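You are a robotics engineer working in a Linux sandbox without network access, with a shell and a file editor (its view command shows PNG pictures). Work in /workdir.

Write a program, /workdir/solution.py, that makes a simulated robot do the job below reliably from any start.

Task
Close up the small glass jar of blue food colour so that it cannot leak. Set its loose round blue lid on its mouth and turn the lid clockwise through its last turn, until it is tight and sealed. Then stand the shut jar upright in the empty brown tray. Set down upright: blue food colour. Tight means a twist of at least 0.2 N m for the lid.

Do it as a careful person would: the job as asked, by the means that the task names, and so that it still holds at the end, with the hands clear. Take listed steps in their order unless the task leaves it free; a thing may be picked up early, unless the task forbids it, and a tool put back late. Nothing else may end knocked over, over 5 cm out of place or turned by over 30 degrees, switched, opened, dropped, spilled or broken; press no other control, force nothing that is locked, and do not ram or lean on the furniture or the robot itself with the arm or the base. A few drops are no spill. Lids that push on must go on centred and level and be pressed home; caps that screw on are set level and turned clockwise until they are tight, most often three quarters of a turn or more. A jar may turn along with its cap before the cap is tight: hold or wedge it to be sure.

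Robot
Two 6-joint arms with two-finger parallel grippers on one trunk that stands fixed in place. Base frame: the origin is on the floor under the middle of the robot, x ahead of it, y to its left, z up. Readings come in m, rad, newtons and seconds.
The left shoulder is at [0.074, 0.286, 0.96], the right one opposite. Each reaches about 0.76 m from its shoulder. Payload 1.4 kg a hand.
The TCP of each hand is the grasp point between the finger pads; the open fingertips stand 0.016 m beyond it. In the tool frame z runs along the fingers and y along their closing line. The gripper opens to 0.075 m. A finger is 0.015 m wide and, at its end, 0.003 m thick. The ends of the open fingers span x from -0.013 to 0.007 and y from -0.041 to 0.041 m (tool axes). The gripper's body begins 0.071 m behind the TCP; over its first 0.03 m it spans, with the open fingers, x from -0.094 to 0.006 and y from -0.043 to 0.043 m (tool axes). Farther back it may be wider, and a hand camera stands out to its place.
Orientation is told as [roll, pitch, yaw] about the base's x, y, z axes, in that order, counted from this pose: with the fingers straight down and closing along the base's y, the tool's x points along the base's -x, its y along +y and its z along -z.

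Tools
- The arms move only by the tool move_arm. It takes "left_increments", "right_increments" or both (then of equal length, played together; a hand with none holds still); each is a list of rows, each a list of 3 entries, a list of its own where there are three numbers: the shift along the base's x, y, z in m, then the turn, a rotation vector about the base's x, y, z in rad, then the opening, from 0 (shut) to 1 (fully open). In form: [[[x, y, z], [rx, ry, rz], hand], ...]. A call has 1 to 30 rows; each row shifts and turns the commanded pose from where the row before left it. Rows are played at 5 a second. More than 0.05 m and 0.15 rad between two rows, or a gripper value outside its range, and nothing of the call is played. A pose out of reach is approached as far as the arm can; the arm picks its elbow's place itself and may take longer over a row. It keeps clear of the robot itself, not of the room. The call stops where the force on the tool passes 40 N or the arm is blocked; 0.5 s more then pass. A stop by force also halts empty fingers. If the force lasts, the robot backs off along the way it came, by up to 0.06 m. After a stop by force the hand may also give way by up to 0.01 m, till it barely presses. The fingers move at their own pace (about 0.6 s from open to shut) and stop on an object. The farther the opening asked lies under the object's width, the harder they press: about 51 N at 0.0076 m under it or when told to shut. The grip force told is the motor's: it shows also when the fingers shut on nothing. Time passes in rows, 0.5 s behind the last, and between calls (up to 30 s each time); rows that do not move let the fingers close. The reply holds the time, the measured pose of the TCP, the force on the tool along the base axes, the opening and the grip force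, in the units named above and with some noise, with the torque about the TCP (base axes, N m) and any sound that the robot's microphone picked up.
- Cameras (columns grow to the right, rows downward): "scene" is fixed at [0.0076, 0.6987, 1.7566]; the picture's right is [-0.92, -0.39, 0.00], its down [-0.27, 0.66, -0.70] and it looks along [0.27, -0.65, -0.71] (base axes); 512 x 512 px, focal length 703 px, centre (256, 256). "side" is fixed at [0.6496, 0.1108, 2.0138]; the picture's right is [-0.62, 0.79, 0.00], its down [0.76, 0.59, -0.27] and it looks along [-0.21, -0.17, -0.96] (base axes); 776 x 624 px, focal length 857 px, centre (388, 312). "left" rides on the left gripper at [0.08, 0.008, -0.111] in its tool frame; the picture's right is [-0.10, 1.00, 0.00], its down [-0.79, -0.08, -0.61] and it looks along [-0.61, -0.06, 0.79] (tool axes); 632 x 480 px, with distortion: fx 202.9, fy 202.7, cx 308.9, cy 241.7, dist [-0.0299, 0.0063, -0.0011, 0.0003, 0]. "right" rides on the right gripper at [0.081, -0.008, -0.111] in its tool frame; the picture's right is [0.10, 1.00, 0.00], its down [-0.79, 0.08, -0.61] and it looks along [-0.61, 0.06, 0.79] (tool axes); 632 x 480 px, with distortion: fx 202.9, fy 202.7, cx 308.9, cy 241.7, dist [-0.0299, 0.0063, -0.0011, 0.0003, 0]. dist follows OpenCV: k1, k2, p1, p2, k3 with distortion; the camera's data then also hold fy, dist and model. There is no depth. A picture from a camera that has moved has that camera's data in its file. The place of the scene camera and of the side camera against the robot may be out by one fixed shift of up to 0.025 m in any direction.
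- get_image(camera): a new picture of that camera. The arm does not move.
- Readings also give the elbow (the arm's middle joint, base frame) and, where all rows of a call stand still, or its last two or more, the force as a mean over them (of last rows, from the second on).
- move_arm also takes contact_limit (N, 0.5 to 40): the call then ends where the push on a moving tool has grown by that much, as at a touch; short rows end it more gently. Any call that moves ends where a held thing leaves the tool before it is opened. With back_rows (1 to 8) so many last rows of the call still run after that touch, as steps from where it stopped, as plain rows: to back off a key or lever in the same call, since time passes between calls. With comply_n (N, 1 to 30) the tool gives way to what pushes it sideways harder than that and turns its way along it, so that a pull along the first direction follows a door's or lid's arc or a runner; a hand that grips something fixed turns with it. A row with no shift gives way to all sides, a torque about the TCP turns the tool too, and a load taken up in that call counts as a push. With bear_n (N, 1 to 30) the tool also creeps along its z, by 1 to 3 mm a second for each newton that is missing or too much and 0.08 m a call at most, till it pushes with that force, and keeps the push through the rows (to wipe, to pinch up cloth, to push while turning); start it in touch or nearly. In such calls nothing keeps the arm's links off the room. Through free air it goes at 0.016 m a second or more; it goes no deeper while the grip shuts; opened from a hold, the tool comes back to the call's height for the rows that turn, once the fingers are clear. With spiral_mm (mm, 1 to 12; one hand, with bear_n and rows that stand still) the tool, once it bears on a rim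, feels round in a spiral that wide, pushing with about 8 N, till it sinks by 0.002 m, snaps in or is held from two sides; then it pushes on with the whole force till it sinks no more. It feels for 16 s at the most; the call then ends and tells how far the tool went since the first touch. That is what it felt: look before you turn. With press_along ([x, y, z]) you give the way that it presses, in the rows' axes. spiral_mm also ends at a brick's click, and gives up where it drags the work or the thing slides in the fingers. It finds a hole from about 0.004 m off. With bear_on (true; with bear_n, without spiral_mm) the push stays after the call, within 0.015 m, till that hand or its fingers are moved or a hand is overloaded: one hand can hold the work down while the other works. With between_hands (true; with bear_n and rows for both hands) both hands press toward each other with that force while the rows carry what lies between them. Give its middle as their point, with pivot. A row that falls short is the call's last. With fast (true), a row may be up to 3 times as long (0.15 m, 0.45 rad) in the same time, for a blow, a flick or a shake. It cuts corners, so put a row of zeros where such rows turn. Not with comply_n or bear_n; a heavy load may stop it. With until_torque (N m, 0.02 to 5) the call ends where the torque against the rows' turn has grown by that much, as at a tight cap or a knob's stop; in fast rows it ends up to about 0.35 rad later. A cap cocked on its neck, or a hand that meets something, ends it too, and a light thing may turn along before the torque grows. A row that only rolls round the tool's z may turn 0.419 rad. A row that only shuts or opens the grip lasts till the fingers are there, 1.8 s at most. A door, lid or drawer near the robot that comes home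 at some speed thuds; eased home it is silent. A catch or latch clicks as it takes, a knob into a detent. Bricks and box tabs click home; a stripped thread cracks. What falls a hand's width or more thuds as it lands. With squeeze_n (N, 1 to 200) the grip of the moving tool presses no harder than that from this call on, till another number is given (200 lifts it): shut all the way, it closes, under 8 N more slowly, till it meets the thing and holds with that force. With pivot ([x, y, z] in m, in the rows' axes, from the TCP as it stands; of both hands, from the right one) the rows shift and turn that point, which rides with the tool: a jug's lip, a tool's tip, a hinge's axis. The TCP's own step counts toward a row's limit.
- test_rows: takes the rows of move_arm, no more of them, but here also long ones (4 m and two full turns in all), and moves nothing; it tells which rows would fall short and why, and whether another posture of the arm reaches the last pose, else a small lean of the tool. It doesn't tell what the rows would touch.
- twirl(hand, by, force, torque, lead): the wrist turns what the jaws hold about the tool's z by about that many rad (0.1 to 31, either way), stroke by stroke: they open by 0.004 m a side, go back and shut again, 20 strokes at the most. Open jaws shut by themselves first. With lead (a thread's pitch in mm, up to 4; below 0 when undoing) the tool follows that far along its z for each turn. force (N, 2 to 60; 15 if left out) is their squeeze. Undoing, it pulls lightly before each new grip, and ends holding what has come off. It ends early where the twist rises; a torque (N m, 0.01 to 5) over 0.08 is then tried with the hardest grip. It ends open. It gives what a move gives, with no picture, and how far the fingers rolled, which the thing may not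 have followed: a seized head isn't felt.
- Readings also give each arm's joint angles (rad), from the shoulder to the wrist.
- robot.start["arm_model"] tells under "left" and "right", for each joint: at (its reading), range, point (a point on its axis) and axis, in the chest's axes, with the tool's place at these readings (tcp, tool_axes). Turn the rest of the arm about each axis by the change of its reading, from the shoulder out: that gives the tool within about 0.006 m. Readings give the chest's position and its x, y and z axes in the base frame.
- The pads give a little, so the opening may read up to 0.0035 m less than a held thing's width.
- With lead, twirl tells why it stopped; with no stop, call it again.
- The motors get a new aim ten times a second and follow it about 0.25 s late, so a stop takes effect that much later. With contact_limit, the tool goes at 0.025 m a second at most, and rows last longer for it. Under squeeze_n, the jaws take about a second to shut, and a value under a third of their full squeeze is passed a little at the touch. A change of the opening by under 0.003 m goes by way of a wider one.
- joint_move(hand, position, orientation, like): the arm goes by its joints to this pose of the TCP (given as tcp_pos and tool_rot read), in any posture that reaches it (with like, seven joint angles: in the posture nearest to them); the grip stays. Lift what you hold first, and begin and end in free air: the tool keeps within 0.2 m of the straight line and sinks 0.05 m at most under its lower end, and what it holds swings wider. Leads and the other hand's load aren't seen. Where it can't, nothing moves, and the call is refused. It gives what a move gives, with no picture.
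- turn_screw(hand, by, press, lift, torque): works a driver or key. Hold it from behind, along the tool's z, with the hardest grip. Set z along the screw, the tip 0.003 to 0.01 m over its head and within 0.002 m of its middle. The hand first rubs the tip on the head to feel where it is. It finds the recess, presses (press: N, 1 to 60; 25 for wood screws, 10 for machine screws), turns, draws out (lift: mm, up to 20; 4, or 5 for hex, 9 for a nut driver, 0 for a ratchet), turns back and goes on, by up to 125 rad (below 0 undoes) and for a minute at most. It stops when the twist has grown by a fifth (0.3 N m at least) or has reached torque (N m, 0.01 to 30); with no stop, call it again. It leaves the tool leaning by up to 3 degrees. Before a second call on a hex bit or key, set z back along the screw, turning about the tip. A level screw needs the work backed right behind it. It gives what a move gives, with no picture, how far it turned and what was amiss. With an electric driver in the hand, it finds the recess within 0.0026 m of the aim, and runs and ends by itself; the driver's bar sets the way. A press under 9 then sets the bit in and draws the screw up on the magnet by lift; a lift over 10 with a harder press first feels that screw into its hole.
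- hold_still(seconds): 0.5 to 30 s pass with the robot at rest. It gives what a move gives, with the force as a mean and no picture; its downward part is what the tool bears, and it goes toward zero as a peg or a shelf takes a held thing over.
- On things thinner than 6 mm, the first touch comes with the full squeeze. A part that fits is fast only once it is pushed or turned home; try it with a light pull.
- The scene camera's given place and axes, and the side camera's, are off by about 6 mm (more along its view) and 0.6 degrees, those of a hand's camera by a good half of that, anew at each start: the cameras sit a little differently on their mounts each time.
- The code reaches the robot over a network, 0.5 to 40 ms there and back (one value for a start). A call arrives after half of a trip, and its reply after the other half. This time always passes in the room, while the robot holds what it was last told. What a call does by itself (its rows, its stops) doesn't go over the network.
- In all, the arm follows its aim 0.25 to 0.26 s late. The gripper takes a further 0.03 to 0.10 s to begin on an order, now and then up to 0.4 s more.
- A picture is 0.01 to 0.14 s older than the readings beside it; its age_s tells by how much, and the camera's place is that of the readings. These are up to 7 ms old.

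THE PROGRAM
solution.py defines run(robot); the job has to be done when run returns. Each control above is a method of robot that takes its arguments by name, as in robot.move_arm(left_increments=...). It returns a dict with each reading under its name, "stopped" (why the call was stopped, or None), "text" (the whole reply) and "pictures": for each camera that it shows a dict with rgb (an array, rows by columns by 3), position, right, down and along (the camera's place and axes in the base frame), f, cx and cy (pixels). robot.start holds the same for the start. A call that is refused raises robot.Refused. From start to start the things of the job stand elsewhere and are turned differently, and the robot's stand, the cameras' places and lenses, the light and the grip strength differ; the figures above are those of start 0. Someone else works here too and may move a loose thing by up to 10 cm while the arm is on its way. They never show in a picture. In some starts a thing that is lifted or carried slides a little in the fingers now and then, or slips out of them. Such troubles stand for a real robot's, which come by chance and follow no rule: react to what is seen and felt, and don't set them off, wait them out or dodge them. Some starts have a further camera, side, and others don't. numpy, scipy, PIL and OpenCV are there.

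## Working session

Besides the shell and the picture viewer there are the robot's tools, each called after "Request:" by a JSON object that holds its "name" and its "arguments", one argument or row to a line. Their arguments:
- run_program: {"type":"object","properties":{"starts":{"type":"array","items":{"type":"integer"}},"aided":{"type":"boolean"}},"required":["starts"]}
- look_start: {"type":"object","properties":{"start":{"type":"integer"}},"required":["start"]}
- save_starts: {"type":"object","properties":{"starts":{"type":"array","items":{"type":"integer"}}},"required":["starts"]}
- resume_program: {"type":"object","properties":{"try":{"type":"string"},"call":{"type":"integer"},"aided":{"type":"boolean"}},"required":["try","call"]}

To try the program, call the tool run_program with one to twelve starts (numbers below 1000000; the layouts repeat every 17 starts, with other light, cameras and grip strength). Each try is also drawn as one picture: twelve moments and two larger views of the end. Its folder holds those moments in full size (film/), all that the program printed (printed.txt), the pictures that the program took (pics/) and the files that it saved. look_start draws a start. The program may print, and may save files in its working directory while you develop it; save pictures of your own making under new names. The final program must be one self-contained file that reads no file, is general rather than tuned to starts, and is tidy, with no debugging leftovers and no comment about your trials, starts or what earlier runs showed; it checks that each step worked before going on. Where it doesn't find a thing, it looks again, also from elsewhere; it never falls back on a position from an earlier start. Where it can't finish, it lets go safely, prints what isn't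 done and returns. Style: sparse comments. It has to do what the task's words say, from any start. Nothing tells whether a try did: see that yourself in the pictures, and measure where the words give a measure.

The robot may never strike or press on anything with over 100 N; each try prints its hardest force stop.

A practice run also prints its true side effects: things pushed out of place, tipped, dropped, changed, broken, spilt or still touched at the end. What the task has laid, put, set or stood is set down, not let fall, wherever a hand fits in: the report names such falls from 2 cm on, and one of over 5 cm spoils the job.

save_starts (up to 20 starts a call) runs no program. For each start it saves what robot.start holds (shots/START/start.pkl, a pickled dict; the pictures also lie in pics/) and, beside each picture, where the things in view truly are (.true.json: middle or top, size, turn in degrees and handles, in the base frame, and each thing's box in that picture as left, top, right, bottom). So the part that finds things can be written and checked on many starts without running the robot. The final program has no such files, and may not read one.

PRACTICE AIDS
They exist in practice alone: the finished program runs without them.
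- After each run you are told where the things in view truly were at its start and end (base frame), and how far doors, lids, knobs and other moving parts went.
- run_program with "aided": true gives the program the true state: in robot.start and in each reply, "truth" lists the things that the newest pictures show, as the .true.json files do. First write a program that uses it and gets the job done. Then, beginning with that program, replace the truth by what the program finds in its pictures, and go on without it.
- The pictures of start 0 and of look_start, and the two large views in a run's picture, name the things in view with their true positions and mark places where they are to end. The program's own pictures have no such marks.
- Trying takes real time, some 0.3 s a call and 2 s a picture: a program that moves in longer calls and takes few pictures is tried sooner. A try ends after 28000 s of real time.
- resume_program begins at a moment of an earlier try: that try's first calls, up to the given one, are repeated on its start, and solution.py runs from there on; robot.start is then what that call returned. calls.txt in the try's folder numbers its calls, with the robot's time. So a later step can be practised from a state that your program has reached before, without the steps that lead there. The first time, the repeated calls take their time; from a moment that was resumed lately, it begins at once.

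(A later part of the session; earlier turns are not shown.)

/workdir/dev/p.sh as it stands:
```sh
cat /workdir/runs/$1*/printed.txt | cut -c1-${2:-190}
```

```bash
cd /workdir; sh dev/p.sh 015 200; ls runs; ls runs/015_start9 runs/015_start9/pics | head -80; cat dev/data.py dev/t2.py dev/t3.py dev/t6.py dev/sheet.py
```

```text
29 plan m=(1.00 r+18/30 r+35/30 [449. -32. 860.] 0.12) | J [448 -31 810] y155 t0 L [ 552 -141  769] y-45 t0
70 hover lid=[447.9 -30.7 869. ] ax[ 2.9 -1.2] f0.87 jar=[449.4 -31.2 760. ] ax[-0.  0.] f0.93 | J [448 -31 810] y155 t0 L [448 -30 878] y-29 t0
74 probe depth=[ 0.  -0.   3.5] | J [448 -31 810] y155 t0 L [449 -31 873] y-29 t1
75 probe depth=[-1.3 -0.9 -0.8] | J [448 -31 810] y155 t0 L [448 -32 869] y-29 t2
76 probe depth=[-1.4 -1.  -1. ] | J [448 -31 810] y155 t0 L [448 -32 869] y-29 t2
77 probe depth=[-1.6 -1.6 -6. ] | J [448 -31 810] y155 t0 L [448 -32 864] y-29 t2
77 probe depth=[-1.4 -1.4 -6.8] | J [448 -31 810] y155 t0 L [448 -32 863] y-29 t2
78 probe depth=[-1.2 -1.6 -8.6] | J [448 -31 810] y155 t0 L [448 -32 861] y-29 t2
79 probe depth=[ -2.1  -1.5 -12.1] | J [446 -33 811] y155 t2 L [448 -31 858] y-29 t2
81 in lid=[447.2 -32.  848.4] ax[4.9 1.2] f0.92 jar=[447.1 -33.2 760. ] ax[-0.  0.] f0.85 | J [446 -33 811] y155 t2 L [448 -31 858] y-29 t2
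92 move m=(0.51 r+35/48 r+25/48 [ 450. -115.  760.] 0.01) | J [445 -34 810] y155 t0 L [445 -34 857] y-29 t0
122 moved jar=[ 450. -115.  760.] | J [ 442 -110  810] y145 t0 L [ 442 -110  857] y-39 t0
122 cap c=(0.59 r+73/84 l-67/36) | J [ 442 -110  810] y145 t0 L [ 442 -110  857] y-39 t0
142 held jar=[ 443. -110.  760.] gap=41.60 | J [ 447 -111  810] y145 t0 L [ 447 -111  858] y-38 t0
147 lid t=[ 445.8 -110.2  848.1] ax[-2.5  1.6] f0.83 | J [ 447 -111  810] y145 t0 L [ 447 -111  858] y-38 t0
153 at | J [ 447 -111  810] y145 t0 L [ 447 -111  858] y-38 t0
155 grip gap=38.00 | J [ 447 -111  810] y145 t0 L [ 447 -111  858] y-38 t0
157 a8 lag=0.37 T=0.13 Th=-0.03 F=[-2.2  1.5  5.8] hy=73.68 | J [ 447 -111  810] y145 t0 L [ 447 -111  857] y-45 t0
158 a16 lag=0.61 T=0.15 Th=-0.09 F=[-4.7  2.4  5.8] hy=73.44 | J [ 447 -111  810] y145 t0 L [ 447 -111  857] y-53 t0
159 a24 lag=0.58 T=0.11 Th=-0.07 F=[-3.9  3.6  6. ] hy=73.44 | J [ 447 -111  810] y145 t0 L [ 447 -111  857] y-61 t0
160 a32 lag=0.55 T=0.09 Th=-0.10 F=[-4.6  3.9  6.2] hy=73.44 | J [ 447 -111  810] y145 t0 L [ 447 -111  857] y-69 t0
161 a40 lag=0.29 T=0.13 Th=-0.07 F=[-6.3  5.4  5.7] hy=73.44 | J [ 447 -111  810] y145 t0 L [ 447 -111  857] y-77 t0
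162 a48 lag=0.19 T=0.10 Th=-0.09 F=[-6.7  5.5  6.6] hy=73.50 | J [ 447 -111  810] y145 t0 L [ 447 -111  857] y-86 t0
163 a56 lag=0.28 T=0.11 Th=-0.16 F=[-0.7 -0.2  6.5] hy=73.44 | J [ 447 -111  810] y146 t0 L [ 447 -112  857] y-94 t1
164 a64 lag=-0.18 T=0.10 Th=-0.10 F=[-7.4  5.8  6.2] hy=73.44 | J [ 447 -112  810] y146 t1 L [ 447 -112  857] y-102 t1
174 at | J [ 447 -111  810] y146 t0 L [ 447 -112  857] y-102 t0
176 grip gap=38.00 | J [ 447 -111  810] y146 t0 L [ 447 -112  857] y-102 t0
178 a8 lag=0.55 T=0.09 Th=-0.03 F=[ 2.1 -4.7  6.4] hy=73.50 | J [ 448 -111  810] y146 t0 L [ 447 -111  857] y-109 t0
179 a16 lag=0.52 T=0.09 Th=0.02 F=[-1.2 -0.1  7.5] hy=73.56 | J [ 448 -111  810] y146 t0 L [ 448 -112  857] y-117 t0
180 a24 lag=0.50 T=0.14 Th=-0.05 F=[-4.6  4.5  6. ] hy=73.44 | J [ 448 -111  810] y146 t0 L [ 448 -112  857] y-125 t0
181 a32 lag=0.73 T=0.09 Th=-0.11 F=[ 0.3 -1.4  7.8] hy=73.44 | J [ 448 -111  810] y146 t0 L [ 448 -112  857] y-133 t1
182 a40 lag=0.41 T=0.11 Th=-0.16 F=[-7.6  5.   5.1] hy=73.44 | J [ 448 -111  810] y146 t0 L [ 448 -112  856] y-141 t1
183 a48 lag=0.51 T=0.12 Th=-0.09 F=[-7.7  5.3  5.6] hy=73.55 | J [ 448 -112  810] y146 t1 L [ 448 -112  856] y-149 t1
184 a56 lag=0.32 T=0.10 Th=-0.12 F=[-7.4  5.4  5.6] hy=73.44 | J [ 448 -112  810] y146 t1 L [ 447 -112  856] y-157 t1
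185 a64 lag=0.12 T=0.11 Th=-0.11 F=[-8.8  6.6  5.7] hy=73.44 | J [ 448 -112  810] y146 t1 L [ 447 -112  856] y-166 t1
194 at | J [ 448 -112  810] y146 t1 L [ 447 -112  856] y-167 t1
196 grip gap=38.00 | J [ 448 -111  810] y146 t1 L [ 448 -112  856] y-167 t1
198 a8 lag=0.62 T=0.14 Th=-0.13 F=[ 4.6 -4.7  2.4] hy=73.45 | J [ 448 -111  810] y146 t1 L [ 447 -112  856] y-174 t1
199 a16 lag=0.48 T=0.14 Th=-0.02 F=[-4.   3.5  3.1] hy=73.45 | J [ 448 -111  810] y146 t1 L [ 447 -112  856] y178 t1
200 a24 lag=0.67 T=0.10 Th=-0.06 F=[-9.2  8.1  3.2] hy=73.45 | J [ 448 -111  810] y146 t1 L [ 448 -112  856] y170 t1
201 a32 lag=0.77 T=0.09 Th=-0.04 F=[-0.5  0.3  4.1] hy=73.56 | J [ 448 -112  810] y146 t1 L [ 448 -112  856] y162 t1
202 a40 lag=0.75 T=0.12 Th=-0.12 F=[-8.9  6.7  3. ] hy=73.45 | J [ 448 -112  810] y146 t1 L [ 447 -112  856] y154 t1
203 a48 lag=0.62 T=0.10 Th=-0.09 F=[-3.1  3.   4.1] hy=73.56 | J [ 448 -112  810] y146 t1 L [ 447 -112  856] y146 t1
204 a56 lag=0.37 T=0.14 Th=-0.12 F=[-7.8  5.3  2.7] hy=73.57 | J [ 448 -112  810] y146 t1 L [ 447 -112  856] y138 t1
205 a64 lag=0.48 T=0.06 Th=-0.11 F=[-7.9  6.1  2. ] hy=73.68 | J [ 448 -112  810] y146 t1 L [ 447 -113  856] y130 t1
216 at | J [ 448 -112  810] y146 t1 L [ 447 -112  856] y130 t1
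218 grip gap=38.30 | J [ 448 -112  810] y146 t1 L [ 447 -112  856] y130 t1
220 a8 lag=0.44 T=0.14 Th=-0.05 F=[ 2.  -2.4  3.7] hy=73.51 | J [ 448 -112  810] y146 t1 L [ 447 -112  855] y122 t1
221 a16 lag=0.76 T=0.08 Th=-0.05 F=[-6.9  6.3  1.7] hy=73.56 | J [ 448 -112  810] y146 t1 L [ 447 -112  855] y114 t1
222 a24 lag=0.67 T=0.14 Th=-0.12 F=[-0.1  0.8  3. ] hy=73.57 | J [ 448 -112  810] y146 t1 L [ 447 -112  855] y106 t1
223 a32 lag=0.73 T=0.13 Th=-0.01 F=[-9.5  8.   2.6] hy=73.56 | J [ 448 -112  810] y146 t1 L [ 447 -113  855] y98 t1
224 a40 lag=0.57 T=0.13 Th=-0.12 F=[-2.7  2.4  2.6] hy=73.68 | J [ 448 -112  810] y146 t1 L [ 447 -113  855] y90 t1
225 a48 lag=0.54 T=0.06 Th=-0.01 F=[-1.5  1.   2.8] hy=73.63 | J [ 448 -112  810] y146 t1 L [ 447 -113  855] y82 t1
226 a56 lag=0.81 T=0.23 Th=-0.15 F=[-10.5   7.7   1.8] hy=73.80 | J [ 447 -112  810] y146 t1 L [ 447 -113  855] y75 t2
226 a64 lag=1.33 T=0.28 Th=-0.18 F=[ 4.4 -3.8  4.4] hy=73.57 | J [ 448 -112  810] y146 t1 L [ 447 -113  855] y67 t1
235 at | J [ 448 -112  810] y146 t1 L [ 447 -112  855] y67 t1
237 grip gap=38.00 | J [ 448 -111  810] y146 t1 L [ 447 -112  855] y67 t1
239 a8 lag=1.57 T=0.39 Th=-0.24 F=[ 5.5 -7.4  4.1] hy=73.51 | J [ 448 -111  810] y146 t1 L [ 447 -112  855] y61 t1
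240 a16 lag=2.03 T=0.44 Th=-0.25 F=[-4.   1.7  2.6] hy=73.46 | J [ 448 -111  810] y146 t1 L [ 447 -112  855] y54 t1
241 a24 lag=5.82 T=1.20 Th=-1.03 F=[-7.9  4.3  0.6] hy=71.44 | J [ 453 -112  810] y144 t0 L [ 453 -112  855] y50 t0
242 a32 lag=8.33 T=1.56 Th=-1.38 F=[-6.4  1.8  0.6] hy=70.13 | J [ 456 -114  810] y139 t0 L [ 456 -114  855] y45 t0
243 a40 lag=7.73 T=1.57 Th=-1.24 F=[-9.5  5.1  2. ] hy=69.57 | J [ 458 -112  810] y131 t1 L [ 458 -112  855] y37 t1
244 a48 lag=8.27 T=1.55 Th=-1.37 F=[ 5.1 -7.8  3.7] hy=69.39 | J [ 459 -113  810] y131 t1 L [ 459 -112  855] y36 t1
245 a56 lag=7.36 T=1.63 Th=-1.38 F=[-9.2  3.5  1.1] hy=69.39 | J [ 459 -113  810] y131 t1 L [ 459 -112  855] y36 t1
246 a64 lag=6.67 T=1.47 Th=-1.37 F=[ 0.2 -3.   2.4] hy=69.39 | J [ 459 -113  810] y131 t1 L [ 459 -112  855] y36 t1
255 at | J [ 451 -110  810] y134 t0 L [ 451 -110  855] y40 t0
257 grip gap=37.60 | J [ 451 -110  810] y134 t0 L [ 450 -110  855] y40 t0
259 a8 lag=5.87 T=1.30 Th=-1.08 F=[-2.4 -1.6  3.9] hy=71.54 | J [ 453 -111  810] y133 t1 L [ 453 -110  855] y39 t1
260 a16 lag=7.80 T=1.48 Th=-1.25 F=[-5.7  2.   2.6] hy=70.62 | J [ 455 -111  810] y132 t1 L [ 455 -111  855] y38 t1
261 a24 lag=8.86 T=1.68 Th=-1.38 F=[-9.6  4.9  3. ] hy=69.65 | J [ 458 -112  810] y131 t1 L [ 458 -112  855] y36 t1
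262 a32 lag=6.28 T=1.17 Th=-1.11 F=[-8.2  5.6  3. ] hy=69.65 | J [ 458 -112  810] y131 t1 L [ 458 -112  855] y37 t1
263 a40 lag=7.70 T=1.51 Th=-1.25 F=[-8.3  3.6  3.2] hy=69.54 | J [ 458 -112  810] y131 t1 L [ 458 -112  855] y36 t1
264 a48 lag=6.63 T=1.23 Th=-1.23 F=[-10.1   7.6   2.9] hy=69.54 | J [ 458 -112  810] y131 t1 L [ 459 -112  855] y36 t1
265 a56 lag=5.28 T=0.87 Th=-0.79 F=[ 3.7 -1.4  5.8] hy=69.67 | J [ 458 -113  810] y131 t0 L [ 458 -112  855] y37 t0
266 a64 lag=3.53 T=0.50 Th=-0.54 F=[-8.9  8.3  3.3] hy=69.97 | J [ 457 -113  810] y131 t0 L [ 457 -113  855] y37 t1
270 end | J [ 452 -111  810] y133 t0 L [ 451 -111  855] y40 t0
002_start0
003_start0
004_start9
005_start9
006_start9
007_start9
008_start9
009_start9
010_start17
011_start1001
011_start1002
011_start1003
011_start1004
011_start1005
011_start1006
011_start1007
011_start1008
011_start1009
011_start1010
011_start1011
011_start1012
012_start900013
012_start900014
012_start900015
012_start900016
012_start900017
013_start1013
013_start1014
013_start1015
013_start1016
013_start1017
014_start9
015_start9
runs/015_start9:
calls.txt
film
film.png
log.pkl
pics
printed.txt
solution.py

runs/015_start9/pics:
000_left.json
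000_left.png
000_right.json
000_right.png
000_scene.json
000_scene.png
000_side.json
000_side.png
004_scene.json
004_scene.png
005_side.json
005_side.png
007_right.json
007_right.png
010_right.json
010_right.png
014_right.json
014_right.png
018_left.json
018_left.png
021_left.json
021_left.png
025_left.json
025_left.png
031_right.json
031_right.png
032_scene.json
032_scene.png
033_side.json
033_side.png
036_right.json
036_right.png
048_right.json
048_right.png
049_scene.json
049_scene.png
050_side.json
050_side.png
058_right.json
058_right.png
060_left.json
060_left.png
076_right.json
076_right.png
078_left.json
078_left.png
091_right.json
091_right.png
092_scene.json
092_scene.png
093_side.json
093_side.png
096_right.json
096_right.png
117_right.json
117_right.png
118_scene.json
118_scene.png
119_side.json
119_side.png
123_right.json
123_right.png
133_left.json
133_left.png
import pickle,glob,numpy as np,cv2,sys
sys.path.insert(0,'/workdir'); sys.path.insert(0,'/workdir/dev')
np.set_printoptions(suppress=True,precision=2,linewidth=200)
FILES=sorted(glob.glob('/workdir/runs/01[0-3]*/log.pkl'))
def load(i): return pickle.load(open(FILES[i],'rb'))
def truth(d):
    T={}
    for t in d['start']['truth']+sum([l[3] for l in d['log']],[]): T[{'blue food colour jar':'jar','spare tray':'tray'}.get(t['name'],t['name'])]=t
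    return T
from data import *
from lib import *
import time
class R: pass
def views(d,side=True):
    rb=R(); rb.start=d['start']; H={n:Hand(rb,n) for n in('left','right')}; V=[]
    for n,h in H.items():
        W=[View(d['start']['pictures'][n],h)]
        for c,p,r,_ in d['log']:
            if c==n: h.reading=r; W.append(View(p,h))
        h.mount=find_mount(h,W)
    park={n:[r for c,p,r,_ in d['log'] if c==n][0] for n in H}
    for k,(c,p,r,_) in enumerate(d['log']):
        if c=='side' and not side: continue
        for n in H: H[n].reading=park[n]
        if k==7: pass
        if r: H[c].reading=r
        v=View(p,H.get(c)); v.name=c
        for h in H.values(): v.hide(*body(h.arm,*h.pose,h.gap))
        v.hide(PLATE_BALLS,np.full(len(PLATE_BALLS),0.037)); V.append(v)
    V.sort(key=lambda v:{'scene':0,'side':1}.get(v.name,2))
    return H,V
if __name__=='__main__':
    out={}
    for i in map(int,sys.argv[2:] or range(len(FILES))):
        d=load(i); t=time.time(); H,V=views(d,sys.argv[1]=='1'); C=Cloth(V)
        print(i,'%.1fs'%(time.time()-t),len(C.marks),[(v.name[:2],)+tuple(int(x) for x in getattr(v,'quality',(0,0))[:2]) if v in C.views else v.name+' FAIL' for v in V])
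        if len(sys.argv)>2:
            for v in C.views: o=v.offsets(v.place,v.axes); print('   ',v.name,o[:3]*1e3,np.degrees(o[3:]))
        for h in H.values(): h.robot=None
        pickle.dump((H,C,truth(d)),open(f'/tmp/c{sys.argv[1]}_{i}.pkl','wb'))
from data import *
from lib import *
import time
for i in map(int,sys.argv[2:] or range(len(FILES))):
    H,C,T=pickle.load(open(f'/tmp/c{sys.argv[1]}_{i}.pkl','rb')); t=time.time()
    V=C.views; n,dd=find_edge(V)
    allowed=(GRID@n>dd)&(norm(GRID[...,:2]-H['right'].arm.base[:2],axis=-1)<0.85)
    j,sj,fj=find_jar(V,allowed); l,sl,fl=find_lid(V,allowed,j); m,st,a=find_tray(V,allowed)
    e=lambda p,k:((p-T[k]['centre'])[:2]*1e3).round(1)
    print('%2d %.1fs'%(i,time.time()-t),'edge %.1f %.1f'%(np.degrees(np.arctan2(n[1],n[0])),(np.array(T['lid']['centre'])@n-dd)*1e3),'jar',e(j,'jar'),'%.2f %.2f'%(sj,fj),'lid',e(l,'lid'),'%.2f %.2f'%(sl,fl),'tray',e(m,'tray'),'%.2f %.0f'%(st,(np.degrees(a)-T['tray']['yaw']+90)%180-90))
from data import *
from lib import *
import time
def G(g): return None if g is None else '%s%+.0f/%.0f'%(g.hand.name[0],np.degrees(g.heading-0),np.degrees(g.tilt))
def M(m): return '%.2f'%m.margin+(' %s %s %s %.0f'%(G(m.take),G(m.give),m.goal[:2].round(2),m.lift*1e3) if m.take else '')
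for i in map(int,sys.argv[1:]):
    H,C,T=pickle.load(open(f'/tmp/c1_{i}.pkl','rb')); t=time.time(); d=load(i)
    for n in H: H[n].reading=[r for c,p,r,_ in d['log'] if c==n][0]
    jar,lid=at(T['jar']['centre'],0),at(T['lid']['centre'],0); n=level(rad(45.))
    bare=C.bare.copy(); bare[norm(GRID-jar,axis=-1)<0.06]=1; bare[norm(GRID-lid,axis=-1)<0.04]=1
    P=Planner([H['right'],H['left']],(n,lid@n-0.112),bare); P.tray=at(T['tray']['centre'],0),rad(T['tray']['yaw'])
    s=P.seating(jar,lid); spots=P.places((0.06,0.08),JAR_R,[],jar); caps=[P.capping(p) for p in spots]
    out=[i,'seat',M(s),'%.1fs'%(time.time()-t)]
    good=[p for p,c in zip(spots,caps) if c.margin>0.3]
    if s.margin>0.4: m=P.move(jar_at(jar),JAR_GRIPS,good,[],worth=lambda g:P.capping(g).margin)
    else:
        m=P.move(jar_at(jar),JAR_GRIPS,[g for g in good if P.is_free(g,JAR_R,[lid_at(lid)])],[lid_at(lid)],worth=lambda g:min(P.capping(g).margin,P.seating(g,lid).margin))
    out+=['| move',M(m)]
    g=m.goal if m.take else (good[0] if good else None)
    if g is not None:
        c=P.capping(g); out+=['| cap %.2f'%c.margin,G(c.hold),G(c.turn),len(good),'| tray',M(P.move(jar_at(g),JAR_GRIPS,P.in_tray(),[],(0.03,)))]
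    print(*out,'%.1fs'%(time.time()-t))
import sys,cv2,numpy as np,glob
def sheet(files,out,cols=3,w=480,crop=None):
    ims=[]
    for f in files:
        im=cv2.imread(f) if isinstance(f,str) else f
        if crop: im=im[crop[1]:crop[3],crop[0]:crop[2]]
        h=int(w*0.76) if not crop else int(w*im.shape[0]/im.shape[1])
        s=min(w/im.shape[1],h/im.shape[0]); im=cv2.resize(im,None,fx=s,fy=s,interpolation=cv2.INTER_AREA if s<1 else cv2.INTER_CUBIC)
        c=np.zeros((h,w,3),np.uint8); c[:min(h,im.shape[0]),:min(w,im.shape[1])]=im[:h,:w]
        if isinstance(f,str): cv2.putText(c,f.split('/')[-1][:-4],(3,14),0,0.5,(0,255,255),1)
        ims.append(c)
    while len(ims)%cols: ims.append(0*ims[0])
    cv2.imwrite(out,np.vstack([np.hstack(ims[k:k+cols]) for k in range(0,len(ims),cols)]))
if __name__=='__main__':
    d=sys.argv[1]; cols=int(sys.argv[2]); w=int(sys.argv[3]); crop=None; a=sys.argv[4:]
    if a and a[0].startswith('c='): crop=list(map(int,a[0][2:].split(','))); a=a[1:]
    fs=[]
    for p in a: fs+=sorted(glob.glob(f'/workdir/runs/{d}*/pics/{p}*.png'))
    sheet(fs,'/workdir/v/s.png',cols,w,crop)
```

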